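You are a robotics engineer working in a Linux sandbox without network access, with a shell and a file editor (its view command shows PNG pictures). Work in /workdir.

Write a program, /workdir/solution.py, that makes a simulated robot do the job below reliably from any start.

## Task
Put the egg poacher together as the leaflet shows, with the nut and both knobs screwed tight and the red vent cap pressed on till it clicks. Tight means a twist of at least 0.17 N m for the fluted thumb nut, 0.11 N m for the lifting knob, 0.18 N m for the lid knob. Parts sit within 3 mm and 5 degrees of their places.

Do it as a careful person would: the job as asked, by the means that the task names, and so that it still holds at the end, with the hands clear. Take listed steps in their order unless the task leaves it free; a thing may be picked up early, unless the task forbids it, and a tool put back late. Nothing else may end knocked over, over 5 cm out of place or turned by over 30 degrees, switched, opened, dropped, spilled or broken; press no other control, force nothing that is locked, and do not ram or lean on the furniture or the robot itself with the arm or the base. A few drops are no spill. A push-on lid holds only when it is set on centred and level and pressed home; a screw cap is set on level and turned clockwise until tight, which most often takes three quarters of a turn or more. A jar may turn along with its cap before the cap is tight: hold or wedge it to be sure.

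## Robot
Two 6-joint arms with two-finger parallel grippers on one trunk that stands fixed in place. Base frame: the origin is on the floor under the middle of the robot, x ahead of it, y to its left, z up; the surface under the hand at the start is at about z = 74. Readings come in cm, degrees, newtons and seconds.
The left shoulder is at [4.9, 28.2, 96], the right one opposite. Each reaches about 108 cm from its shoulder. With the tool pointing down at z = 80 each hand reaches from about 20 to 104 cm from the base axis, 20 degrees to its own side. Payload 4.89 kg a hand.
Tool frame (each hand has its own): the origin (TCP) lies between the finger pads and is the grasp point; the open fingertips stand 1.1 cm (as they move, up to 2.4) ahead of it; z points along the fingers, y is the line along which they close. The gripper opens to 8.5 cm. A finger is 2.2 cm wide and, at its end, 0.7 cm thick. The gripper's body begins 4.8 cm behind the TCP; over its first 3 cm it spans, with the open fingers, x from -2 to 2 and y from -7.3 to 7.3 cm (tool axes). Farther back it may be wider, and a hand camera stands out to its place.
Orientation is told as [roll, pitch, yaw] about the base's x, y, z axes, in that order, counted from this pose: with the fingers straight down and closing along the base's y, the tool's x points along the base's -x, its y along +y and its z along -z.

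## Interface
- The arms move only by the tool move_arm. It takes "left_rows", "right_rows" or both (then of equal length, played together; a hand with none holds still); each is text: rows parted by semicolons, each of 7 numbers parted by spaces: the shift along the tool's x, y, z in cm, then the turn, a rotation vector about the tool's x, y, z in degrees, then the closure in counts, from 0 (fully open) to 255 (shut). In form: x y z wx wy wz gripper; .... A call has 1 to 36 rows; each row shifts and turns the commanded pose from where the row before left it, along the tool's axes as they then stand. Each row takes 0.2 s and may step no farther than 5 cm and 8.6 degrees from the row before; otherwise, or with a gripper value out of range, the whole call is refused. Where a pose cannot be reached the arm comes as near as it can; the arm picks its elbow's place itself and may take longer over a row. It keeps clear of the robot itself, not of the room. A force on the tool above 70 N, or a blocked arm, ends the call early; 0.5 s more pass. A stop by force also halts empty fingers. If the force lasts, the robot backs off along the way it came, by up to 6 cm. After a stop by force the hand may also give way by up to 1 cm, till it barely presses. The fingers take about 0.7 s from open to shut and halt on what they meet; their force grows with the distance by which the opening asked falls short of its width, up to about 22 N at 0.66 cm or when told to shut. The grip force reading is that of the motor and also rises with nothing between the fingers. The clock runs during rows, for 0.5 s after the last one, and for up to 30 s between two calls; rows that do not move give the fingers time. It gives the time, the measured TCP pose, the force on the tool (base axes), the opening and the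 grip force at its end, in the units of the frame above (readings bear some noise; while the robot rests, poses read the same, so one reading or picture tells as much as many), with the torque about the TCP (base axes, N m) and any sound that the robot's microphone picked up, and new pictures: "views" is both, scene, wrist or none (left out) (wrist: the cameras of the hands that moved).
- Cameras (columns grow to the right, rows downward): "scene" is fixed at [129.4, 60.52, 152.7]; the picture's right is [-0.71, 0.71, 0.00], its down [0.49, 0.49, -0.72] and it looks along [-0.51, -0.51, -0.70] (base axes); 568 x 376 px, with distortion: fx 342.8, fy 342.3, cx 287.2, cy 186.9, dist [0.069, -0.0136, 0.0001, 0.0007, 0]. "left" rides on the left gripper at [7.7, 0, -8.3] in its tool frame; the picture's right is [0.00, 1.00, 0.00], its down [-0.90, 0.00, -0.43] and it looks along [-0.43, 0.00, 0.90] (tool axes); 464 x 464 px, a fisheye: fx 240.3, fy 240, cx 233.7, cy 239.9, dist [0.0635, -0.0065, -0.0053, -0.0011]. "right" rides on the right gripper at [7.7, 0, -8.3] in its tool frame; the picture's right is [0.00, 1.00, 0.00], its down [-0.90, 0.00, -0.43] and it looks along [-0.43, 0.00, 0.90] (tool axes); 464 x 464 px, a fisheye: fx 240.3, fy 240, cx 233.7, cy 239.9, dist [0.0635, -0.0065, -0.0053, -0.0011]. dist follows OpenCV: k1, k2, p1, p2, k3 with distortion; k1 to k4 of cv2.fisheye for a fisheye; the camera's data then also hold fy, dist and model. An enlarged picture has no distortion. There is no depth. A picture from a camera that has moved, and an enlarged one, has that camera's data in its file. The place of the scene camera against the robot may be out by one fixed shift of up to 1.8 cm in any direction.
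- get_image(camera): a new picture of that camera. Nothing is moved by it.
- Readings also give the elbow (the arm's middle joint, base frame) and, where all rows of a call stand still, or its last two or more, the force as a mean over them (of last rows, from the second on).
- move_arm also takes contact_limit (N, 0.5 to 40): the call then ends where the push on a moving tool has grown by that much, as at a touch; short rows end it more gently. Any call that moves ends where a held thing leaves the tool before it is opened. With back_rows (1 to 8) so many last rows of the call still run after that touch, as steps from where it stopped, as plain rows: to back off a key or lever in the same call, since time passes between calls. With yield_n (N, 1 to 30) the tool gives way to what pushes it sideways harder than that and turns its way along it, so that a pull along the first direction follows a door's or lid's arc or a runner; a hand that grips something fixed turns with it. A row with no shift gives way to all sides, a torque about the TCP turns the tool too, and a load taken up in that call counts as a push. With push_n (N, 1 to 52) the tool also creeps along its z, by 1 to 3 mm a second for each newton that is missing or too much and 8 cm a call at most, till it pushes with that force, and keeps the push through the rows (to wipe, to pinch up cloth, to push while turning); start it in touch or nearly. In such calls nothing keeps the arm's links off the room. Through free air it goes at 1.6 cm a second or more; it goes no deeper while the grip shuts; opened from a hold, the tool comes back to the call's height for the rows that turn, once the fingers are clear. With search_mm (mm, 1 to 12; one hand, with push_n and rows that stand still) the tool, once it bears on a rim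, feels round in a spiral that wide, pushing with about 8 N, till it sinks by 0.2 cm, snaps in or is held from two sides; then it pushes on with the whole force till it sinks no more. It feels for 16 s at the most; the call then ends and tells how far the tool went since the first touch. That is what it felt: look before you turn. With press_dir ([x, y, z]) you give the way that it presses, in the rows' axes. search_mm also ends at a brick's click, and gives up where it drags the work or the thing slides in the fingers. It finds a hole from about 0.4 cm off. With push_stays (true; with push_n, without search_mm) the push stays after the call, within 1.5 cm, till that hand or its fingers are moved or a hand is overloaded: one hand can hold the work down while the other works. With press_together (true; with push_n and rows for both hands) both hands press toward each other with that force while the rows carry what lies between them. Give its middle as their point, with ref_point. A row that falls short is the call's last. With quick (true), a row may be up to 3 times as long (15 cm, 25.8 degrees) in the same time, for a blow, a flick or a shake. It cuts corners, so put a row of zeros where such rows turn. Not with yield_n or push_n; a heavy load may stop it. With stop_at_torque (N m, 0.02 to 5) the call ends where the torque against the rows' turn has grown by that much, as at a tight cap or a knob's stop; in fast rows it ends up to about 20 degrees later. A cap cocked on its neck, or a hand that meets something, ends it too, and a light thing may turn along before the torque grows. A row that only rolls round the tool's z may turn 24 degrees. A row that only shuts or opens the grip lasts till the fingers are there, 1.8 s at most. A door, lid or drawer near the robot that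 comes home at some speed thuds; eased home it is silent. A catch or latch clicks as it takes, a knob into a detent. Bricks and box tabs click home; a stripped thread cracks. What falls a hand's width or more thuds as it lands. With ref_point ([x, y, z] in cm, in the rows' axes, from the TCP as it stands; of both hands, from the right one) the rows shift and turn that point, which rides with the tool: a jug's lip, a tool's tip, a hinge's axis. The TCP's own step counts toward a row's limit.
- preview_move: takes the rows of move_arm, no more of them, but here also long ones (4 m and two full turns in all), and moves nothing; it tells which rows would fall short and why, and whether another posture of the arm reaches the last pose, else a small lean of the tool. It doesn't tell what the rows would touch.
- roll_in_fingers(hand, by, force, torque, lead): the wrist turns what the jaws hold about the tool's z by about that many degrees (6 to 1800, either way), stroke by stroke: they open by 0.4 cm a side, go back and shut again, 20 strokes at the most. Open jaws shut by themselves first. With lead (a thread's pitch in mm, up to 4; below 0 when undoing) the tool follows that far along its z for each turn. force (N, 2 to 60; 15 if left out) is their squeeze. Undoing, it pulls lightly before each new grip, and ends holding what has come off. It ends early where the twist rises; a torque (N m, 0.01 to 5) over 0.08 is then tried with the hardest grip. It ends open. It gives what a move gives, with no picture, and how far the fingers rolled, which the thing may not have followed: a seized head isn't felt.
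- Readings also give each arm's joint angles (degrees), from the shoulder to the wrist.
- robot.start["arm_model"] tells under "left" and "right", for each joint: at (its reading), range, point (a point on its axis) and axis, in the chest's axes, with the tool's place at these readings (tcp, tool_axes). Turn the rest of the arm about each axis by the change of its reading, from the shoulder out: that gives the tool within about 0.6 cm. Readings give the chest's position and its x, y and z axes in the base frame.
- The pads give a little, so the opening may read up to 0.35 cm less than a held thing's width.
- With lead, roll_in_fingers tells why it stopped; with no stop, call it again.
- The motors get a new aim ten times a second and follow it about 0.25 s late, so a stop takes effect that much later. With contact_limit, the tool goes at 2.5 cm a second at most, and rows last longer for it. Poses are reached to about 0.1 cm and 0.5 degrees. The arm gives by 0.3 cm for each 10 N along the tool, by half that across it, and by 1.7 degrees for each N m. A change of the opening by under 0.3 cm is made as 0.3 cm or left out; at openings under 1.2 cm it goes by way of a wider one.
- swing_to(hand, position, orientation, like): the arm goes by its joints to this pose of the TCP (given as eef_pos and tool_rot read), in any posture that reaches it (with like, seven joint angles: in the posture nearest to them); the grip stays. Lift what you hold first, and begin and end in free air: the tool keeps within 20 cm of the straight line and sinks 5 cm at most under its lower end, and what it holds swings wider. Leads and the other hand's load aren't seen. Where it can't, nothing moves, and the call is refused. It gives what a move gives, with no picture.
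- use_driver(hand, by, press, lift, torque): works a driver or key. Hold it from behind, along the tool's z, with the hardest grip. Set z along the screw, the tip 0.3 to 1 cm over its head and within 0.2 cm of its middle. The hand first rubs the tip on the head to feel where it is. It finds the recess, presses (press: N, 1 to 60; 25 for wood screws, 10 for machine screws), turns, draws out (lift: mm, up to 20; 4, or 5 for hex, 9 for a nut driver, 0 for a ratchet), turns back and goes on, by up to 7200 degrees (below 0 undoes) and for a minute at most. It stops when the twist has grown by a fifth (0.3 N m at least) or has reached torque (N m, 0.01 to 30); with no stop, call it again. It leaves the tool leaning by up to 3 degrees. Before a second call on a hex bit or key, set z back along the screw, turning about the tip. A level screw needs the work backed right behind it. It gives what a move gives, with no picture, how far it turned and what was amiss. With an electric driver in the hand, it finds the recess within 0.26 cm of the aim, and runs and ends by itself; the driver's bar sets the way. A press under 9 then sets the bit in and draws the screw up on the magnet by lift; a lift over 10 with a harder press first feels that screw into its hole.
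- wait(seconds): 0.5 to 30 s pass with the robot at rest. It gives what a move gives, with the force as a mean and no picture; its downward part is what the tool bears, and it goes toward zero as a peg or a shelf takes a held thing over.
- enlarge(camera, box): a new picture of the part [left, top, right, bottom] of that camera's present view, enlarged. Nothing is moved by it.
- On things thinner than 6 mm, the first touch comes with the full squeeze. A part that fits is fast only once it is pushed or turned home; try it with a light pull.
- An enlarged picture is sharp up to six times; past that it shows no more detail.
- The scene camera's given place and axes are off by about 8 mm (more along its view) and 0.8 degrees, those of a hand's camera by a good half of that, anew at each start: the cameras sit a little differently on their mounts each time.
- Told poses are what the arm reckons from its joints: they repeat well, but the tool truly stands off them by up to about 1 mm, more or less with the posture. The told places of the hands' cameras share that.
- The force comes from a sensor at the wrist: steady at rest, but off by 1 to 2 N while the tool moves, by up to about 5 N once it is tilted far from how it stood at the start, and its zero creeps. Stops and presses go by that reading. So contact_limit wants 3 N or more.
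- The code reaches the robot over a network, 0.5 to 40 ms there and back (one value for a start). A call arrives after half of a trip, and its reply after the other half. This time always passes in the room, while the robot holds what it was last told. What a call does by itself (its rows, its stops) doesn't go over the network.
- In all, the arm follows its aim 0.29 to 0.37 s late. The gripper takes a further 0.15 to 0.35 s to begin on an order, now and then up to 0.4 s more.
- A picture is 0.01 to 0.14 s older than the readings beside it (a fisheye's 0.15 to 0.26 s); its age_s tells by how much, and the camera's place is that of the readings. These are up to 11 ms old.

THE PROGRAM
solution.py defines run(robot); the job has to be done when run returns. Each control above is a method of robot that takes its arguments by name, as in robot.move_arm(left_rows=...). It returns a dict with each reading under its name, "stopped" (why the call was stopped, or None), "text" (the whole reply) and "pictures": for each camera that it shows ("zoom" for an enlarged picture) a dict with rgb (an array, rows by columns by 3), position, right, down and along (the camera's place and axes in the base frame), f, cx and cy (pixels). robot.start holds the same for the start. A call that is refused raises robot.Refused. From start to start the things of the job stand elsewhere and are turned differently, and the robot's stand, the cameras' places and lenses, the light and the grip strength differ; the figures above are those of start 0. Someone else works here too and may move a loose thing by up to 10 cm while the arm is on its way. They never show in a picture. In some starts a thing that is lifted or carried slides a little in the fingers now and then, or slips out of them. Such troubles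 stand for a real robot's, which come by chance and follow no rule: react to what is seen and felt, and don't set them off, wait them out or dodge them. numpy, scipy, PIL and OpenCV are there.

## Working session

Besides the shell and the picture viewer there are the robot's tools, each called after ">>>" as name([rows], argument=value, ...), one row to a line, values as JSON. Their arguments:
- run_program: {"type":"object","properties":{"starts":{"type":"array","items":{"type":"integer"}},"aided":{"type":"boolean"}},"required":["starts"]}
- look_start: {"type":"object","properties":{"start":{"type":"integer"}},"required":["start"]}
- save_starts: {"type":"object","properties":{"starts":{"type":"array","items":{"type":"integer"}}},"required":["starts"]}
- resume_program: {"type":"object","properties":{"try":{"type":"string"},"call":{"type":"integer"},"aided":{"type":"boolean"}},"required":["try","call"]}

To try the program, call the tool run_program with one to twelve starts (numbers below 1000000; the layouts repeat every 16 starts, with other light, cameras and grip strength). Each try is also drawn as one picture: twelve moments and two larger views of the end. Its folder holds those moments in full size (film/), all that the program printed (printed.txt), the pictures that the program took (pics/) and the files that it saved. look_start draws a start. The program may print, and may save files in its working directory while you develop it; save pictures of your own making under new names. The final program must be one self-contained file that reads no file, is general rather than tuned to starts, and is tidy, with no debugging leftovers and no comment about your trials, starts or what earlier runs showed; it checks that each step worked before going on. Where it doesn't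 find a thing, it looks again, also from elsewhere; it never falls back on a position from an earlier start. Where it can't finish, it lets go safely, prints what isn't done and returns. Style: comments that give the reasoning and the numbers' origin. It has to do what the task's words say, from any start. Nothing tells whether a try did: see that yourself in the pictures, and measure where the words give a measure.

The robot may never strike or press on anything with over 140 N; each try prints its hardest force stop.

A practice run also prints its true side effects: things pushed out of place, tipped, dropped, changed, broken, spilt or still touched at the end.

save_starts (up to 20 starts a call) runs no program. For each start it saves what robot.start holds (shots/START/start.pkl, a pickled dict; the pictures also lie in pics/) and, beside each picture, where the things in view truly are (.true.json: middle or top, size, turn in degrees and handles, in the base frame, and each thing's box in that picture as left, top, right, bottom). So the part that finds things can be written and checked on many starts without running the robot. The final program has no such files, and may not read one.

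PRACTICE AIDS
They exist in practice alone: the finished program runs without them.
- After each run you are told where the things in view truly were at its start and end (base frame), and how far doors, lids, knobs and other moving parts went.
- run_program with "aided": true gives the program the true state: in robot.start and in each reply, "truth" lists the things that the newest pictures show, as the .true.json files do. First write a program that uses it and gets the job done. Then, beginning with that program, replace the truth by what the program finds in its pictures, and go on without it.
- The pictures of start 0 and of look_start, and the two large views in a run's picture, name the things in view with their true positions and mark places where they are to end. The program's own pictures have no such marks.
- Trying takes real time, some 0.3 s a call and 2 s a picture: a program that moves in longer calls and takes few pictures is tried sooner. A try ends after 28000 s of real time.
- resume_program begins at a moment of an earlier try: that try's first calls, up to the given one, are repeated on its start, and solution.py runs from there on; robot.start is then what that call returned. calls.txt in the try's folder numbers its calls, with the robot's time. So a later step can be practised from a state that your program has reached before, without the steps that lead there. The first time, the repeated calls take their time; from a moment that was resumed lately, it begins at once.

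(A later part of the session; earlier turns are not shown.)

```bash
cd /workdir; cat src/70_fit.py
```

```text
# ----------------------------------------------------------------------------
# Handling: taking a part, seeing how it lies in the fingers, setting it down
# ----------------------------------------------------------------------------

def in_fingers(hold):
    """How a held part can stray: it slides along the pads and swings about the
    line through them; across them it can only seem to move."""
    x, y, z = hold[:3, :3].T
    swing = np.r_[np.cross(apply(hold, (0, 0, 1)), y) * math.radians(1), y]
    return np.array([np.r_[0.15 * x, 0, 0, 0], np.r_[0.15 * z, 0, 0, 0], 1.5 * swing,
                     np.r_[0.03 * y, 0, 0, 0], np.r_[0, 0, 0, 0.5 * z]]).T


class Handler(Surveyor):
    def seize(self, part, hand, grip):
        """Grips a part and sees how it lies in the fingers."""
        kind, planned = part.kind, part.pose
        back = planned @ grip.hold @ shift(z=-BACK_OFF)
        sweep = 180 if kind in (CUP, LID, NUT, LIFTING_KNOB) else 10
        part.misses.append((hand, planned @ grip.hold))      # unless all goes well
        if self.screens(part, (back @ hand.camera)[:3, 3])[1] > 0.6 or not part.loose:
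            self.travel(hand, back, grip.opening)
            self.measure(hand, part, sweep=sweep)
        else:                # from there it is hidden, so it is measured first from another side
            self.measure(self.go_to_see(part.middle, 18 + kind.shape.radius, part=part), part, sweep=sweep)
            self.travel(hand, back, grip.opening)
        far, angle = gap(planned, part.pose)
        if angle > 35 or (far > 0.5 or angle > 4) and self.table_costs(hand, part, part.pose, [grip])[0] == np.inf:
            raise Trouble(f"the {kind.name} needs another grip")
        self.grasp(hand, part, grip, part.pose @ grip.hold)
        part.misses = []
        # The fingers have centred the part, and turned it if it has flats.
        views = self.views_of(hand, part, 0.7)
        pose, share = locate(kind, views, part.pose, 0.5, 25 * (kind is PLATE), on_the_level(part.pose))
        if share > LEAST_SHARE:
            part.pose = pose
        hand.part, hand.grip, hand.hold = part, grip, inv(part.pose) @ hand.pose
        pose, hand.share = fit(kind.shape, views, part.pose, in_fingers(hand.hold))
        hand.bias = inv(part.pose) @ pose

    def take(self, part, hand, grip):
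        self.seize(part, hand, grip)
        hand.line(hand.aim @ shift(z=-BACK_OFF), 0.8)
        self.check_hold(hand)

    def grasp(self, hand, part, grip, tool):
        """Comes in along the fingers and shuts them; backs out if they meet anything or nothing."""
        hand.settle(tool @ shift(z=1 - BACK_OFF))
        if not hand.line(tool, 0.5, contact_limit=TOUCH + 2)["stopped"] and gap(hand.pose, tool)[0] < 0.5:
            if gap(hand.pose, tool)[0] > 0.15:
                hand.settle(tool)
            hand.move_fingers(0)
            # The pads give by up to 0.35 cm, and a cup gripped across its rim gives too.
            if 0.92 * grip.width - 0.35 < hand.opening < grip.width + 0.35:
                return
            hand.move_fingers(grip.opening)
        hand.line(tool @ shift(z=-BACK_OFF), 0.8)
        part.lost = part.loose
        raise Trouble(f"the {part.kind.name} was not gripped")

    def see_hold(self, hand):
        """Sees how the held part lies now; gives by how much it has slid (cm).
        The same fit was made as it was taken, so the fit's own error cancels."""
        self.check_hold(hand)
        part, expected = hand.part, hand.held_pose
        views = self.views_of(hand, part, 1.0)
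        pose, share = locate(part.kind, views, expected @ hand.bias, 1.0, 0, in_fingers(hand.hold))
        if share < 0.5 * hand.share:
            return np.inf
        pose = pose @ inv(hand.bias)
        hand.hold = inv(pose) @ hand.pose
        return np.linalg.norm(apply(pose, part.kind.shape.corners) - apply(expected, part.kind.shape.corners), axis=1).max()

    def lower(self, hand, goal, height, beyond=0.25):
        """Lowers the held part from height above goal till it touches; gives the height that is left."""
        above, hand.tare = raised(goal @ hand.hold, height), None
        if not hand.line(above, 0.5, contact_limit=TOUCH + 2)["stopped"]:
            hand.settle(above)
            self.check_hold(hand)
            hand.tare = hand.force
            hand.line(raised(hand.aim, -height - beyond), max(0.1, (height + beyond) / 35), contact_limit=TOUCH)
        self.check_hold(hand)
        return hand.held_pose[2, 3] - goal[2, 3]

    def let_go(self, hand, back):
        """Opens without pressing, and draws the hand away to the pose back."""
        hand.part.pose = hand.held_pose
        if hand.tare is not None and hand.push > 3:
            hand.line(raised(hand.aim, -GIVE[2] * (1 - hand.push)))
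        hand.move_fingers(hand.grip.opening)
        hand.part = hand.tare = None
        hand.line(back, 0.8, still=1)

    def touch_down(self, hand, pose):
        """Brings the held part down on the table at pose, by touch. Gives whether it lies as planned."""
        kind, back = hand.part.kind, pose @ hand.hold @ shift(z=-BACK_OFF)
        self.travel(hand, back)
        seen = self.see_hold(hand) < np.inf
        left = self.lower(hand, pose, 1.5, 0.6)
        # If its hold is not known, an early touch may also be its own hanging edge.
        if left > (1.0 if seen else 1.0 + 0.25 * kind.shape.radius):
            self.blocked.append(apply(pose, kind.shape.corners))
            hand.line(back, 0.5)
            raise Trouble("something lies on the spot")
        return seen and abs(left) < 0.4

    def put_down(self, hand, pose, doubted=False):
        """Sets the held part on the table; a doubted or tilted one is then looked at from all sides."""
        part = hand.part
        part.lost = not self.touch_down(hand, pose) or doubted or tilt_of(pose) > 1
        self.let_go(hand, hand.pose @ shift(z=-BACK_OFF))
        part.pose, part.fallen = level(*part.pose[:2, 3], self.table, yaw_of(part.pose)), False
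        if not part.lost and self.screens(part, (hand.pose @ hand.camera)[:3, 3])[1] > 0.6:
            self.measure(hand, part, sweep=10)

    def park(self, hand, doubted=True):
        """Sets what the hand holds on a free spot near by."""
        hand.part.pose = hand.held_pose
        move = self.stand(hand.part, [Move(0, hand, hand.grip._replace(hold=hand.hold), None)])
        self.put_down(hand, move.goal, doubted)

    def stand_up(self, part):
        part.lost = True         # if no grip is found, it is looked at anew
        move = self.stand(part, self.takes(part))
        part.lost = False
        self.take(part, move.hand, move.grip)
        self.put_down(move.hand, move.goal, True)

    def empty(self, hand):
        self.check_hold(hand)
        if hand.part and hand.part.base:      # it may be on its thread
            self.let_go(hand, raised(hand.pose, BACK_OFF))
        elif hand.part:
            self.park(hand)

    def put_right(self):
        """Empties the hands, looks for what was missed, and stands up what has fallen."""
        for hand in self.hands:
            self.empty(hand)
        if any(part.lost and not part.loose for part in self.parts):
            self.find_pan_again()
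        for _ in range(6):
            for part in self.parts:
                if part.lost:
                    self.find_again(part)
            fallen = [part for part in self.parts if part.fallen]
            if not fallen:
                return
            self.stand_up(fallen[0])
        raise Trouble(f"the {fallen[0].kind.name} can't be stood up")
```

```bash
cd /workdir; cat src/80_job.py
```

```text
# ----------------------------------------------------------------------------
# The job
# ----------------------------------------------------------------------------

# The stud's radius, height over the seat and pitch (cm) are measured; tight (N m) is the task's. The
# trivet and the lid would turn along, so they are pressed down (N) while the thread runs and as it tightens.
Thread = namedtuple("Thread", "radius height pitch tight running_push tightening_push")
# seats are poses in the frame of the part named by on. The part is brought in
# rise cm above its seat and can first touch entry cm above it. It is in if it
# comes to rest between the heights rests; a tapered cup then drops by itself.
Step = namedtuple("Step", "kind on seats rise entry rests thread", defaults=[(-0.25, 0.25), None])


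def any_turn(x, z):
    return [level(x, 0, z, a) for a in ALL_ROUND]


CUP_STEP = Step(CUP, PLATE, [level(0, 0, -2.3, a) @ shift(HOLE_RING) for a in HOLES], 8.0, 3.2, (-0.25, 0.6))
STEPS = [
    Step(HANDLE, PAN, [HANDLE_SEAT], 4.5, 2.4),
    Step(NUT, PAN, any_turn(13.6, 6.2), 3.5, 0.8, (0.4, 1.0), Thread(0.3, 0.8, 0.11, 0.17, 2, 2)),
    Step(TRIVET, PAN, [level(0, 0, 0.4, a) for a in (0, 120, 240)], 8.5, 6.7),
    Step(PLATE, TRIVET, [level(0, 0, 3.25, a) for a in (0, 90, 180, 270)], 5.5, 3.4),
    Step(LIFTING_KNOB, PLATE, any_turn(0, 1.85), 4.0, 0.8, (0.4, 1.0), Thread(0.395, 0.7, 0.12, 0.11, 8, 18)),
    CUP_STEP, CUP_STEP, CUP_STEP, CUP_STEP,
    Step(LID, PAN, [level(0, 0, 6.3, VENT)], 4.0, 0.9),
    Step(GUARD, LID, any_turn(0, 4.82), 5.0, 2.1),
    Step(LID_KNOB, LID, any_turn(0, 6.02), 4.0, 0.9, (0.3, 1.0), Thread(0.39, 0.88, 0.12, 0.18, 11, 24)),
    Step(CAP, LID, any_turn(6.0, 3.02), 4.0, 1.1, (-0.2, 0.45)),
]
STEP_OF = {step.kind: step for step in STEPS}
SEATED = 0.25            # cm; the task allows 0.3
MOST_SLIDE = 0.45        # cm; a part that has slid farther is set down and taken anew
MOST_SHIFT, MOST_TURN = 0.15, 2.5        # half of what the task allows
ROLL_A_ROW = 20          # degrees; 24 are allowed
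HARD_GRIP = 3.0          # the cost from which a grip is so strained that the part is better swept nearer
ATTEMPTS = 14           # at one step, counting its checks
TABLE = 74.0             # the stated height; the survey measures it


class Fitter(Handler):
    def place_of(self, kind):
        """Where a part sits in the finished poacher."""
        step = STEP_OF.get(kind)
        return self.place_of(step.on) @ step.seats[0] if step else self.the(PAN).pose

    def goal_of(self, step):
        poses = self.place_of(step.on) @ np.array(step.seats)
        taken = [rider.pose for rider in self.the(step.on).riders if rider.kind is step.kind]
        free = np.array([pose for pose in poses if all(flat_gap(pose, other) > 2 for other in taken)])
        return Goal(free, raised(free, step.rise), [g for g in step.kind.grips if g.fits], step.thread is not None)

    def shut_in(self, kind):
        """The loose parts that this one, in its place, would touch or make hard to grip."""
        later = self.supposing([p for p in self.parts if p.kind is not kind] + [Part(kind, self.place_of(kind))])
        for part in self.parts:
            if part.loose and part.kind is not kind:
                apart = later.the(kind).distance(apply(part.pose, part.kind.shape.corners)).min()
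                if apart < 1.5 or (apart < 15 and later.ease(part) > max(2.5, self.ease(part) + 0.3)):
                    yield part

    def aside(self, part):
        return self.detour(part, part.pose, self.goal_of(STEP_OF[part.kind]))

    def next_move(self, parts, goal):
        """The next move that brings one of parts toward the goal: the part to move,
        the move, and whether it ends at the goal."""
        moves = [(part, move, True) for part in parts if (move := self.direct(part, part.pose, goal))]
        moves = moves or [(part, move, False) for part in parts if (move := self.detour(part, part.pose, goal))]
        if moves:
            return min(moves, key=lambda option: option[1].cost)
        for other in sorted(self.parts, key=lambda other: flat_gap(other.pose, parts[0].pose)):
            if other.loose and other is not parts[0] and flat_gap(other.pose, parts[0].pose) < 30:
                without = self.supposing([part for part in self.parts if part is not other])
                if without.ease(parts[0]) < np.inf and (move := self.aside(other)):
                    return other, move, False
        return parts[0], self.stand(parts[0], self.takes(parts[0])), False

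    def fetch(self, kind, goal):
        """Takes a part with a grip that suits the goal; gives the hand and the pose to go to."""
        for _ in range(8):
            self.put_right()
            part, move, final = self.next_move([part for part in self.parts if part.kind is kind and part.loose], goal)
            self.take(part, move.hand, move.grip)
            if final:
                return move.hand, move.goal
            self.put_down(move.hand, move.goal)
        raise Trouble(f"the {kind.name} could not be brought within reach")

    def make_room(self, kind):
        """Moves away the loose parts that this one would shut in."""
        for part in list(self.shut_in(kind)):
            if move := self.aside(part):
                self.take(part, move.hand, move.grip)
                self.put_down(move.hand, move.goal)

    def sweep_in(self):
        """While the handle is still loose, pushes into reach with it what lies too far off."""
        for part in self.parts:
            while (part.loose and part.kind not in (HANDLE, TRIVET) and part.swept < 3
                   and self.ease_alone(part, part.pose) > HARD_GRIP and (goal := self.sweeps(part))):
                part.swept += 1
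                hand, start = self.fetch(HANDLE, goal)
                stroke = goal.entries[self.goal_costs(hand, hand.part, hand.grip, goal).argmin()] @ inv(start)
                self.touch_down(hand, start)
                # It glides just over the table, so as to catch even a flat part.
                hand.line(raised(hand.pose, 0.12 - GIVE[2] * hand.push), still=1)
                hand.line(stroke @ hand.aim, 0.4, contact_limit=2 * TOUCH)
                part.pose, part.lost = stroke @ part.pose, True
                hand.line(shift(*-0.15 * stroke[:3, 3]) @ raised(hand.aim, 0.3), 0.5)
                hand.line(hand.aim @ shift(z=-BACK_OFF))
                self.park(hand, False)
                self.put_right()

    def look_pose(self, hand, kind, hover):
        """From where the hand sees the seat. The handle hides the pins below it and
        the lid the whole pan, so these two are held to one side."""
        if kind is HANDLE:
            poses = np.array([hover @ shift(y=y) for y in (5, -5)])
        elif kind is LID:
            axis = level(*self.the(PAN).pose[:3, 3])
            aside = shift(*(-10 * hover[:3, 0] * [1, 1, 0] + 8 * UP)) @ hover
            poses = np.array([axis @ turn(z=a) @ inv(axis) @ aside for a in sorted(range(-180, 180, 30), key=abs)])
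        else:
            return hover
        costs = self.pose_costs(hand, poses, hand.opening, [hand.part], self.load_of(hand))
        return poses[np.argmin(costs + 0.15 * np.arange(len(poses)))]

    def find_stud(self, hand, thread, seat):
        """A thread must be met within 0.15 cm, so the seat is corrected by a close-up of its stud alone."""
        shape = Shape([stud(thread.radius, 0, thread.height)], floor=-1)
        views = [hand.close_up(apply(seat, shape.corners))]
        found, share = fit(shape, views, search(shape, views, [seat], 0.45, 0.03), np.eye(6, 2) * 0.1, (3, 2.5))
        return found if share > 0.5 else seat

    def insert(self, hand, step, seat):
        """Lines the held part up with its seat by sight, and lowers it in. What
        catches on a rim is tried again, in the end a little to each side."""
        kind, base = step.kind, self.the(step.on)
        for x, y in ((0, 0), (0, 0), (0.12, 0), (-0.12, 0), (0, 0.12), (0, -0.12)):
            self.travel(hand, self.look_pose(hand, kind, raised(base.pose @ seat @ hand.hold, step.rise)))
            if self.see_hold(hand) > MOST_SLIDE:
                raise Trouble(f"the {kind.name} has slid in the fingers")
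            before = base.pose
            focus = (base.pose @ seat)[:3, 3] + min(step.entry, 2.4) * UP
            self.measure(hand, base, 1.0, 0, None if step.thread or kind in (TRIVET, LID) else focus)
            if kind is LID:      # the bit of rim in view only shows that the pan is still there
                base.move(before)
            goal = shift(x, y) @ (self.find_stud(hand, step.thread, base.pose @ seat) if step.thread else base.pose @ seat)
            if kind in (HANDLE, LID):
                self.travel(hand, raised(goal @ hand.hold, step.rise))
            left = self.lower(hand, goal, step.entry + 0.4)
            # A long part that catches at one end swings in the fingers before the push grows.
            swung = kind.shape.radius > 3 and MOST_SLIDE < self.see_hold(hand) < np.inf
            if step.rests[0] < left < step.rests[1] and not swung:
                return
            hand.line(raised(hand.pose, step.rise - left), 0.5)
            if swung:
                raise Trouble(f"the {kind.name} caught and swung in the fingers")
        raise Trouble(f"the {kind.name} does not go in")

    def free_roll(self, hand, way):
        """How far the wrist can roll from here, clockwise (way 1) or back (-1)."""
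        angles = np.arange(5, 340, 5)
        poses = np.array([hand.aim @ turn(z=way * a) for a in angles])
        q, ok = hand.arm.solve(poses)
        # Where the arm has little room already, it is enough not to lose any.
        room = self.arm_room(hand, q, hand.grip.opening, [hand.part])
        ok &= room > min(LEAST_ROOM, room[0] - 0.1)
        return 5 * int(np.argmin(np.r_[ok, False]))

    def regrip(self, hand, tool):
        """Opens, rolls back as far as the wrist can by whole flats, and shuts again about tool."""
        period = hand.part.kind.period or 5
        unloaded = raised(hand.aim, GIVE[2] * hand.push)
        hand.play([unloaded])
        hand.move_fingers(hand.grip.opening)
        hand.tare = None
        angle = self.free_roll(hand, -1) // period * period
        rows = math.ceil(angle / ROLL_A_ROW)
        hand.play([hand.aim @ turn(z=-angle * k / rows) for k in range(1, rows + 1)], still=1)
        hand.settle(tool_pose(tool, yaw_of(hand.pose)))
        hand.tare, zero = hand.force, hand.torque[2]
        hand.move_fingers(0)
        self.check_hold(hand)
        return zero

    def start_thread(self, hand, thread):
        """The first stroke goes about the part's own axis, however it lies in the fingers."""
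        # The fingers centre it between them; any offset seen that way is the camera's error.
        hand.hold = hand.hold @ shift(y=inv(hand.hold)[1, 3])
        axis = level(*hand.held_pose[:3, 3])
        first = raised(hand.aim, GIVE[2] * (hand.push - min(thread.running_push, 5)))
        angles = np.arange(8, self.free_roll(hand, 1), 8)
        hand.play([first] + [axis @ level(0, 0, -thread.pitch * a / 360, -a) @ inv(axis) @ first for a in angles],
                  stop_at_torque=0.12)
        self.check_hold(hand)

    def screw(self, hand, thread):
        """Runs the held nut or knob down its thread, stroke by stroke, and tightens it."""
        part, lift = hand.part, hand.grip.hold[2, 3]
        x, y, height = hand.held_pose[:3, 3] + lift * UP
        home = (part.base.pose @ part.seat)[2, 3] + lift
        hand.hold = hand.grip.hold
        # Every thread is home within seven turns.
        for _ in range(16):
            zero = self.regrip(hand, (x, y, max(height, home)))
            pressed = raised(hand.aim, -GIVE[2] * thread.running_push)
            angle = self.free_roll(hand, 1)
            angles = np.linspace(0, angle, math.ceil(angle / ROLL_A_ROW) + 1)
            reply = hand.play([pressed] + [pressed @ level(0, 0, thread.pitch * a / 360, a) for a in angles],
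                              stop_at_torque=min(0.65 * thread.tight, 0.09))
            height = hand.pose[2, 3]
            if reply["stopped"] or height < home + 0.05:
                if self.free_roll(hand, 1) < 45:
                    zero = self.regrip(hand, (x, y, max(height, home)))
                if self.tighten(hand, thread, zero):
                    if height > home + SEATED + 0.1:
                        self.unscrew(hand, thread)
                        raise Trouble(f"the {part.kind.name} was stuck above its seat")
                    part.fast = True
                    return
        raise Trouble(f"the {part.kind.name} does not get tight")

    def unscrew(self, hand, thread):
        """Turns the held nut or knob back till it comes off."""
        hand.play([raised(hand.aim, GIVE[2] * hand.push)])
        hand.tare = None
        for _ in range(2):
            hand.call("roll_in_fingers", hand=hand.name, by=-1800, lead=-10 * thread.pitch, force=30)
            if hand.opening < hand.grip.width + 0.3:
                hand.part.part_from_base()
                hand.line(raised(hand.pose, 3), 0.5)
                return

    def tighten(self, hand, thread, zero):
        """Turns on by small steps, reading the twist at rest, till it is well over
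        the task's figure: the reading is uncertain by 0.03 N m."""
        aim = raised(hand.aim, GIVE[2] * (hand.push - thread.tightening_push))
        twists = []
        for angle in range(0, 42, 3):
            hand.play([aim @ turn(z=angle)], still=2)
            twists.append(hand.torque[2] - zero)
            if twists[-1] > thread.tight + 0.06:
                return True
        if hand.part.kind is NUT and max(twists) > 0.1:
            # The fingers slip on the nut at about this twist; this control squeezes harder.
            hand.play([raised(hand.aim, GIVE[2] * hand.push)])
            hand.heard, hand.tare = "", None
            hand.call("roll_in_fingers", hand=hand.name, by=120, lead=10 * thread.pitch, torque=thread.tight + 0.08)
            hand.tare = hand.force
            return "torque asked for" in hand.heard
        return max(twists) > thread.tight + 0.035

    def press_cap(self, cap):
        """Presses the cap home with the shut fingertips, harder by steps, till it snaps on."""
        tip = cap.pose[:3, 3] + (tip_ahead(0) + CAP.shape.corners[:, 2].max()) * UP
        tools = np.array([tool_pose(tip, yaw) for yaw in ALL_ROUND])
        options = [(cost + gap(hand.pose, tool)[1] / 200 + flat_gap(hand.pose, tool) / 50, hand, tool)
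                   for hand in self.hands for cost, tool in zip(self.pose_costs(hand, tools, 0, [cap]), tools)]
        _, hand, tool = min(options, key=lambda option: option[0])
        self.travel(hand, raised(tool, 4), 0)
        hand.settle(raised(tool, 1.8))
        hand.tare, hand.heard = hand.force, ""
        hand.line(raised(tool, -0.2), 0.1, contact_limit=TOUCH)
        # Push fits take up to 45 N, so a cap that bears more without a sound is on already.
        for _ in range(10):
            cap.fast = "snap" in hand.heard or "click" in hand.heard or hand.push > 48
            if cap.fast or hand.pose[2, 3] < tool[2, 3] - 0.6:
                break
            hand.line(raised(hand.aim, -GIVE[2] * min(10, 53 - hand.push)), 0.1, still=2)
        cap.fast &= abs(hand.pose[2, 3] - tool[2, 3]) < SEATED + 0.1
        hand.line(raised(hand.pose, 4), 0.4)
        hand.tare = None

    def install(self, step):
        """Brings a part to its place and leaves it there."""
        if step.kind is HANDLE:
            self.sweep_in()
        if step.kind in (HANDLE, LID):
            self.make_room(step.kind)
        hand, place = self.fetch(step.kind, self.goal_of(step))
        part, base, seat = hand.part, self.the(step.on), inv(self.place_of(step.on)) @ place
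        self.insert(hand, step, seat)
        part.join(base, seat if step.kind is CUP else step.seats[0])
        if step.thread:
            self.start_thread(hand, step.thread)
            self.screw(hand, step.thread)
        self.leave_seated(hand)

    def leave_seated(self, hand):
        part = hand.part
        self.let_go(hand, raised(hand.pose, BACK_OFF))
        part.pose = part.base.pose @ part.seat

    def best_grip(self, part, poses, spins=False):
        """The hand and grip that can take a seated part through these poses."""
        goal = Goal(poses, raised(poses, BACK_OFF), [g for g in part.kind.grips if g.fits and g.cost < 0.8], spins)
        options = [(self.goal_costs(hand, part, grip, goal).max() + grip.cost + flat_gap(hand.pose, part.pose) / 50, hand, grip)
                   for hand in self.hands for grip in goal.grips]
        cost, hand, grip = min(options, key=lambda option: option[0])
        if cost == np.inf:
            raise Trouble(f"the {part.kind.name} can't be gripped where it sits")
        return hand, grip

    def finish(self, part):
        """Makes sure that a part sits as it should, and puts right what doesn't."""
        thread = STEP_OF[part.kind].thread
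        for _ in range(5):
            correction = self.inspect(part)
            if thread and not part.fast:
                hand, grip = self.best_grip(part, part.pose[None], True)
                self.seize(part, hand, grip)
                hand.tare = hand.force
                self.screw(hand, thread)
                self.leave_seated(hand)
            elif part.kind is CAP and not part.fast:
                self.press_cap(part)
            elif correction:
                self.adjust(part, correction)
            else:
                part.checked = True
                return
        raise Trouble(f"the {part.kind.name} does not sit as it should")

    def inspect(self, part):
        """Looks at a fitted part from above. Gives the shift and turn that would set
        it straight, or None if it is. With a knob that is the part which it holds
        fast: tightening may have turned that along."""
        kind, base, pan = part.kind, part.base, self.the(PAN)
        judged = base if kind in (LIFTING_KNOB, LID_KNOB) else part
        point = judged.middle if kind is HANDLE else np.r_[judged.pose[:2, 3], judged.middle[2]]
        hand = self.go_to_see(point, 20 + judged.kind.shape.radius)
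        if self.the(LID).loose:
            self.measure(hand, pan, 1.0)
        if base is not pan:
            self.measure(hand, base, 1.0, 180 * (judged is base))
        if kind is CUP and self.correction(base):      # the cup has turned the plate
            self.the(LIFTING_KNOB).checked = False
        views = self.views_of(hand, part, 1.0)
        pose, _ = locate(kind, views, part.pose, 0.8, 180 if STEP_OF[kind].thread else 10,
                         DROOPING if kind is HANDLE else UPRIGHT)
        if shows(part, views, pose) and flat_gap(pose, base.pose @ part.seat) < 0.5:
            part.pose = level(*pose[:2, 3], part.pose[2, 3], yaw_of(pose))
        elif kind is CAP or not part.fast:             # a tight thread has been felt, and needs no picture
            part.part_from_base()
            part.lost = True
            raise Trouble(f"the {kind.name} is not in its place")
        if kind in (TRIVET, PLATE, CUP):
            return self.correction(part, base.pose @ part.seat, kind is TRIVET)
        return self.correction(base) if judged is base else None

    def correction(self, part, place=None, shifts=True):
        """The shift and turn that bring a part to its place, or None if they are small.
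        A part that hangs in a hole or on a stud can only be turned."""
        place = self.place_of(part.kind) if place is None else place
        off = (place - part.pose)[:2, 3] * shifts
        angle = wrap(yaw_of(place) - yaw_of(part.pose), part.kind.period)
        return (off, angle) if abs(angle) > MOST_TURN or np.linalg.norm(off) > MOST_SHIFT else None

    def adjust(self, part, correction):
        """Grips a seated part, lifts it a little with what hangs on it, and sets it straight."""
        off, angle = correction
        shares = np.linspace(0, 1, math.ceil(abs(angle) / 15) + 2)
        poses = np.array([shift(*off * k) @ part.pose @ turn(z=angle * k) for k in shares])
        hand, grip = self.best_grip(part, poses)
        tools = poses @ grip.hold
        self.travel(hand, tools[0] @ shift(z=-BACK_OFF), grip.opening)
        self.grasp(hand, part, grip, tools[0])
        lifted = raised(tools, 0.25)
        hand.line(lifted[0], 0.1)
        hand.play([pose for a, b in zip(lifted, lifted[1:]) for pose in straight(a, b, 0.1, 5)], still=1)
        hand.line(tools[-1], 0.1, still=1, contact_limit=TOUCH + 2)
        hand.move_fingers(grip.opening)
        hand.line(raised(hand.pose, BACK_OFF), 0.8)
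        judged = part.base if STEP_OF[part.kind].thread else part
        judged.move(poses[-1] @ inv(part.pose) @ judged.pose)

    def to_do(self):
        """The leaflet's steps whose parts have not been seen to sit as they should, each with its part if it is on."""
        joined, steps = [part for part in self.parts if part.base], []
        for step in STEPS:
            part = next((part for part in joined if part.kind is step.kind), None)
            joined = [other for other in joined if other is not part]
            steps += [(step, part)] * (part is None or not part.checked)
        return steps

    def assemble(self):
        """Works through the leaflet; after any trouble it takes up the first open step again."""
        attempts, fewest = 0, len(STEPS)
        while steps := self.to_do():
            if len(steps) < fewest:
                attempts, fewest = 0, len(steps)
            (step, part), attempts = steps[0], attempts + 1
            if attempts > ATTEMPTS:
                raise Trouble(f"the {step.kind.name} could not be fitted")
            try:
                self.put_right()
                if part and part.base:
                    self.finish(part)
                else:
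                    self.install(step)
            except Trouble as trouble:
                print(f"Trying again, since {trouble}.")

    def clear_hands(self):
        """Lets go of what is still held, and takes the hands away."""
        for hand in self.hands:
            try:
                self.empty(hand)
                self.rest(hand)
            except Trouble:
                hand.line(hand.aim @ shift(z=-2 * BACK_OFF), contact_limit=2 * TOUCH)


def run(robot):
    fitter = Fitter([Hand(robot, name) for name in ("left", "right")], TABLE)
    try:
        fitter.survey()
        fitter.assemble()
        print("The egg poacher is put together.")
    except Trouble as trouble:
        print(f"Stopped, since {trouble}. Not done:", ", ".join(step.kind.name for step, _ in fitter.to_do()))
    fitter.clear_hands()
```

```bash
cd /workdir; cat src/60_work.py
```

```text
# ----------------------------------------------------------------------------
# Moving about, and finding out where things are
# ----------------------------------------------------------------------------

# TCP places (x, y to the hand's own side, height over the table) that together
# show all that the arms reach; the later ones are for a second look.
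LOOKOUTS = [(60, 12, 36), (84, 12, 32), (84, 42, 32), (58, 45, 34)]
MORE_LOOKOUTS = [(45, 30, 38), (72, 28, 33), (72, 0, 34), (72, 58, 33), (90, 28, 31), (42, 55, 36)]
LEAST_SCORE = 0.55       # a part in plain view scores over 0.7 by its colours
LEAST_SHARE = 0.42       # and shows edges along over half its outline; a wrong one seldom 0.4
FAINT = 0.2              # the score of the faintest patch that is worth a look, and of a mere guess

Finding = namedtuple("Finding", "merit part hand view")
Clue = namedtuple("Clue", "score middle span")
Hint = namedtuple("Hint", "merit pose view floor")


def shows(part, views, pose):
    """Whether the pictures show the part at this pose. A coloured one that
    stands free has edges all round, so more is asked of it."""
    least = 0.6 if part.kind in HUE_OF and not part.fallen else LEAST_SHARE
    return evidence(part.look.shape, views, pose)[1] > least


class Surveyor(Planner):
    def rest_pose(self, hand):
        """Out to its own side and high, where it hides nothing and leaves the other hand the table."""
        return tool_pose((48, math.copysign(58, hand.arm.shoulder[1]), self.table + 38), 0)

    def load_of(self, hand):
        if not hand.part:
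            return None
        balls = hand.part.kind.balls.copy()
        balls[:, :3] = apply(inv(hand.hold), balls[:, :3])
        return balls

    def check_hold(self, hand):
        """The fingers shut further if the part has left them."""
        part = hand.part
        if part and hand.opening < 0.6 * hand.grip.width:
            if part.base:
                part.part_from_base()
            part.pose = hand.held_pose
            part.pose = shift(*part.middle[:2], self.table) @ shift(*-part.kind.shape.middle[:2])
            part.lost, hand.part, hand.tare = True, None, None
            if flat_gap(part.pose, self.the(PAN).pose) < 20 and self.the(LID).loose:      # it may have struck the cups
                for other in self.parts:
                    other.checked &= other.kind is not CUP
            raise Trouble(f"the {part.kind.name} has slipped out of the fingers")

    def rest(self, hand):
        if gap(hand.pose, self.rest_pose(hand))[0] > 3:
            self.drive(hand, self.rest_pose(hand), hand.opening)

    def travel(self, hand, goal, opening=None):
        """Brings a hand to goal by a free way; the other one makes room first."""
        for other in self.hands:
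            if other is not hand:
                self.rest(other)
        self.drive(hand, goal, hand.opening if opening is None else opening)

    def drive(self, hand, goal, opening):
        way = self.way(hand, hand.pose, goal, max(opening, hand.opening), [hand.part], self.load_of(hand))
        if way is None:
            raise Trouble("there is no free way")
        if not hand.part:
            hand.set_closure(opening)
        hand.tare = None
        reply = hand.play(paced(way, 3.0 if hand.part else 4.0), still=2)
        self.check_hold(hand)
        if reply["stopped"]:
            raise Trouble(f"the {hand.name} arm was stopped: {reply['stopped']}")

    def viewpoint(self, hand, point, yaw, lean, distance):
        """The tool's pose that has point in the middle of the picture."""
        pose = tool_pose((0, 0, 0), yaw, lean)
        camera = pose @ hand.camera
        return shift(*(point - distance * camera[:3, 2] - camera[:3, 3])) @ pose

    def heading_to(self, hand, point):
        return math.degrees(math.atan2(*(point - hand.arm.shoulder)[1::-1]))

    def go_to_see(self, point, distance, heading=None, lean=0, part=None):
        """Brings a camera about that far from point, as nearly as it can with this heading
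        (else its arm's) and lean, and so that nothing hides the part. Gives its hand."""
        options = []
        for hand in self.hands:
            first = self.heading_to(hand, point) if heading is None else heading
            angles = list(itertools.product(range(-150, 181, 30), (0, -12, 12, 24)))
            poses = np.array([self.viewpoint(hand, point, first + a, b, distance) for a, b in angles])
            costs = self.pose_costs(hand, poses, FULL_OPENING, [part]) + [abs(a) / 150 + abs(b - lean) / 30 for a, b in angles]
            if part:
                sights = point + np.linspace(0.1, 0.7, 30)[:, None] * ((poses @ hand.camera)[:, None, :3, 3] - point)
                costs += np.maximum(1 - self.room(sights, 0, [part]), 0)
            options += [(cost + flat_gap(hand.pose, pose) / 100, hand, pose) for cost, pose in zip(costs, poses) if np.isfinite(cost)]
        if not options:
            raise Trouble("no camera can be brought there")
        _, hand, pose = min(options, key=lambda option: option[0])
        self.travel(hand, pose, FULL_OPENING)
        return hand

    def lookouts(self, places):
        """Visits these lookouts with each hand, as far as it can."""
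        for hand in self.hands:
            for x, y, height in places:
                pose = tool_pose((x, math.copysign(y, hand.arm.shoulder[1]), self.table + height), 0)
                if np.isfinite(self.pose_costs(hand, pose[None], FULL_OPENING)[0]):
                    self.travel(hand, pose, FULL_OPENING)
                    yield hand

    def on_table(self, view, pose):
        """The pose moved along the line of sight till it stands on the table."""
        way = pose[:3, 3] - view.pose[:3, 3]
        return level(*(pose[:3, 3] + way * (self.table - pose[2, 3]) / way[2]), yaw_of(pose))

    def scan(self, hand, view, kinds, known):
        """Takes a close look at whatever resembles one of kinds and is not a known part."""
        hues, findings = HueMap(view, self.table), []
        for kind in kinds:
            for score, _, pose in hues.sightings(kind, COUNTS[kind] + 1):
                part = Part(kind, pose)
                sure = known + [finding.part for finding in findings if finding.merit > 0.6]
                if score < LEAST_SCORE or any(other.covers(part.middle) for other in sure):
                    continue
                turns = range(0, 360, 45) if kind is PAN else [0]      # its bracket may lie anywhere around it
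                close = hand.close_up(np.vstack([apply(pose @ turn(z=a), kind.shape.corners) for a in turns]), 1.5)
                pose, share = identify(kind, close, pose)
                if share > LEAST_SHARE:
                    findings.append(Finding(score * share, Part(kind, self.on_table(close, pose)), hand, close))
        return findings

    def survey(self):
        """Finds every part and the leaflet, and calibrates both hand cameras."""
        self.parts = [Part(UNSEEN, shift(z=self.table))]
        views, findings, chosen = [], [], []
        for places in (LOOKOUTS, MORE_LOOKOUTS):
            for hand in self.lookouts(places):
                views.append(hand.picture())
                findings += self.scan(hand, views[-1], COUNTS, [f.part for f in findings if f.merit > 0.6])
            chosen = []
            for finding in sorted(findings, key=lambda f: -f.merit):
                part = finding.part
                if (sum(c.part.kind is part.kind for c in chosen) < COUNTS[part.kind]
                        and not any(c.part.covers(part.middle) or part.covers(c.part.middle) for c in chosen)):
                    chosen.append(finding)
            missing = [kind.name for kind, count in COUNTS.items() if sum(c.part.kind is kind for c in chosen) < count]
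            if not missing:
                break
        else:
            raise Trouble("not found: " + ", ".join(missing))
        self.parts = [Part(LEAFLET, find_leaflet(views, self.table))] + [finding.part for finding in chosen]

        self.table = float(np.mean([self.calibrate(hand) for hand in self.hands[::-1]]))
        for view in views:
            hand = min(self.hands, key=lambda h: np.linalg.norm(view.told[:3, 3] - h.arm.shoulder))
            view.pose = view.told @ hand.mount
        self.the(LEAFLET).pose = find_leaflet(views, self.table)
        for _, part, hand, view in chosen:
            view.pose = view.told @ hand.mount
            part.pose, _ = identify(part.kind, view, level(*part.pose[:2, 3], self.table, yaw_of(part.pose)))
            part.pose, _ = locate(part.kind, [view], self.on_table(view, part.pose), 0.5)
        corners = np.vstack([apply(part.pose, part.kind.shape.corners)[:, :2] for part in self.parts if part.kind is not LEAFLET])
        self.bare = corners[ConvexHull(corners).vertices]

    def calibrate(self, hand):
        """Measures how the camera sits on its mount, by looking at one part
        from five sides. Gives the height of the part's foot: the table's."""
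        orbit = [(-110, 0, 1.15), (-55, 20, 0.9), (0, -20, 1.1), (55, 15, 0.9), (110, 0, 1.15)]
        tours = []
        for part in self.parts:
            if part.kind in (PLATE, CUP, LID):
                heading, distance = self.heading_to(hand, part.middle), 20 + part.kind.shape.radius
                poses = np.array([self.viewpoint(hand, part.middle, heading + a, lean, distance * k) for a, lean, k in orbit])
                costs = self.pose_costs(hand, poses, FULL_OPENING)
                tours.append((np.minimum(costs, 3).sum() + 2 * (part.kind is LID), part, poses[np.isfinite(costs)]))
        for _, part, poses in sorted(tours, key=lambda tour: tour[0]):
            views = []
            for pose in poses:
                self.travel(hand, pose, FULL_OPENING)
                views.append(hand.close_up(apply(part.pose, part.kind.shape.corners), 2.0))
            if len(views) >= 3:
                mount, pose, share = fit_mount(part.kind.shape, views, part.pose)
                if share > 0.7:
                    hand.mount = mount
                    return pose[2, 3]
        raise Trouble(f"the {hand.name} camera could not be calibrated")

    def screens(self, part, eye):
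        """The solids of other parts that stand in front of this one, and the share of it that they leave in sight."""
        corners = apply(part.pose, part.look.shape.corners)
        probes, found = corners[::len(corners) // 150 + 1], []
        seen = np.ones(len(probes), bool)
        for other in self.parts:
            if other is not part and not other.astray and other.kind is not part.look.includes:
                back = inv(other.pose)
                for solid in other.kind.shape.solids:
                    hidden = solid.hides(apply(back, probes), apply(back, eye), 0.3)
                    found += [(solid, other.pose)] * bool(hidden.any())
                    seen &= ~hidden
        return found, seen.mean()

    def views_of(self, hand, part, margin, focus=None):
        """Close-ups of a part and of a spot on it; the parts in front of it become blinds."""
        if hand.part:
            hand.part.pose = hand.held_pose
        views = [hand.close_up(apply(part.pose, part.look.shape.corners), margin)]
        views += [] if focus is None else [hand.close_up(focus[None])]
        screens, _ = self.screens(part, views[0].pose[:3, 3])
        for view in views:
            view.blinds += screens
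        return views

    def measure(self, hand, part, span=1.2, sweep=0.0, focus=None):
        """Corrects the pose of a part that stands where it was, or near by."""
        views = self.views_of(hand, part, span, focus)
        pose, _ = locate(part.look, views, part.pose, span, 0 if part.fallen else sweep, on_the_level(part.pose))
        if not shows(part, views, pose):
            part.lost = True
            raise Trouble(f"the {part.kind.name} is not where it was")
        part.move(pose)

    def searching(self, point):
        """Brings a camera over point from several sides, then over the whole table."""
        for distance, heading in ((32, None), (38, 80), (38, -80)):
            with suppress(Trouble):
                yield self.go_to_see(point, distance, heading)
        yield from self.lookouts(LOOKOUTS + MORE_LOOKOUTS)

    def room_for(self, part, poses):
        """How far a lost part would be from the known ones; below 0 it would sink into them."""
        known = self.supposing([other for other in self.parts if not other.astray])
        return known.room(place_balls(poses, part.kind.balls), part.kind.balls[:, 3])

    def could_rest(self, part, pose):
        """Whether it would neither float nor sink. Bodies are told as solid, so a
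        part in a hollow seems to sink by up to half its radius."""
        room, height = self.room_for(part, pose[None])[0], part.kind.shape.lowest(pose) - self.table
        return height > -0.5 and room > -0.5 * (1 + part.kind.shape.radius) and min(room, height) < 0.8

    def clues(self, view, part, last):
        """Where a lost part may lie: at patches of its hue that no other part explains, on the table or
        on what stands in front of it. A grey part makes no patch on others, so there it is guessed."""
        kind, pan, clues = part.kind, self.the(PAN), []
        known = [other for other in self.parts if not other.astray
                 and (kind not in HUE_OF or other.kind in (kind, LEAFLET))]
        for score, _, pose in HueMap(view, self.table, known).sightings(kind, 4, True):
            way = view.pose[:3, 3] - pose[:3, 3]
            poses = np.array([shift(*(way * height / way[2])) @ pose for height in np.arange(0, 15, 0.25)])
            free = self.room_for(part, poses) > -0.4
            landings = [poses[0], *poses[1:][free[1:] & ~free[:-1]]]
            clues += [Clue(min(score, 0.6), apply(landing, kind.shape.middle), 2.5) for landing in landings if score > FAINT]
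        if kind not in HUE_OF and flat_gap(last, pan.pose) < 30:
            heights = (0.45, 4.0, 7.0) if self.the(LID).loose else (8.5,)       # its floor, the plate, its rim; the lid
            clues += [Clue(FAINT, pan.pose[:3, 3] + (z + kind.shape.middle[2]) * UP, 9.0) for z in heights]
        return clues + [Clue(FAINT, apply(last, kind.shape.middle), 8.0)] * (not kind.girth)

    def hint(self, hand, part, clue):
        """The pose near a clue that best matches one close-up."""
        kind = part.kind
        part.pose = shift(*clue.middle - kind.shape.middle)
        views = self.views_of(hand, part, clue.span + 2.5)
        floor = part.pose[2, 3] if part.pose[2, 3] < self.table + 1 else None
        start = guesses(kind, views, clue.middle, clue.span, floor)[0]
        pose, share = climb(kind, views, start, 2.0 * (floor is None))
        # A few edges fit anywhere, so a pose that is mostly hidden counts for less.
        in_view = views[0].unhidden(apply(pose, kind.shape.corners)).mean()
        return Hint(clue.score + share * min(1, 1.5 * in_view), pose, views[0], floor)

    def examine(self, part, hint):
        """Looks from three sides, slanting enough to show a bore, to tell how a
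        part lies. Gives whether it is there."""
        kind, views, part.pose = part.kind, [hint.view], hint.pose
        first = math.degrees(math.atan2(*(part.middle - hint.view.pose[:3, 3])[1::-1]))
        for heading in (first, first + 120, first - 120):
            hand = self.go_to_see(part.middle, 20 + kind.shape.radius, heading, 24 if kind.girth else 0, part)
            views += self.views_of(hand, part, 3.5)
        pose, _ = climb(kind, views, hint.pose, 3.0 * (hint.floor is None))
        poses = [climb(kind, views[1:], guess)[0] for guess in guesses(kind, views[1:], apply(pose, kind.shape.middle), 2, hint.floor)]
        pose = max([pose] + poses, key=lambda pose: (self.could_rest(part, pose), evidence(kind.whole, views[1:], pose)))
        part.fallen = tilt_of(pose) > 5 or pose[2, 3] > self.table + 0.4 or flat_gap(pose, self.the(PAN).pose) < 9
        if part.fallen:
            part.pose, _ = locate(kind, views[1:], pose, 0.3, 180, ANY_POSE)
        else:
            part.pose, _ = locate(kind, views[1:], level(*pose[:2, 3], self.table, yaw_of(pose)), 0.3, 180)
        return self.could_rest(part, part.pose) and shows(part, views[1:], part.pose)

    def find_again(self, part):
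        """Looks for a loose part that was moved or has fallen. No spot is tried more than twice."""
        last, tried = part.pose, []
        for hand in self.searching(part.middle):
            view = hand.picture()
            clues = [clue for clue in self.clues(view, part, last) if view.inside(view.pixels(clue.middle), 40)
                     and sum(math.dist(clue.middle, other) < 2 for other in tried) < 2]
            tried += [clue.middle for clue in clues]
            for hint in sorted((self.hint(hand, part, clue) for clue in clues), key=lambda hint: -hint.merit)[:3]:
                with suppress(Trouble):      # a false hint may lie out of reach
                    if hint.merit > FAINT + LEAST_SHARE - 0.05 and self.examine(part, hint):
                        part.lost = False
                        return
            part.pose = last
        raise Trouble(f"the {part.kind.name} was not found again")

    def find_pan_again(self):
        """Looks for the pan by its edges, since what is in it changes its colours."""
        pan = self.the(PAN)
        for hand in self.searching(pan.middle):
            turned = [pan.pose @ turn(z=a) for a in range(-90, 91, 4)]
            pan.move(search(pan.look.shape, [hand.picture()], turned, 12, 0.5, 80))
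            pose, share = locate(pan.look, self.views_of(hand, pan, 1.5), pan.pose, 1.5, 180)
            if share > LEAST_SHARE + 0.1:
                pan.move(pose)
                for part in self.parts:
                    part.lost &= part.loose
                return
        raise Trouble("the pan was not found again")
```

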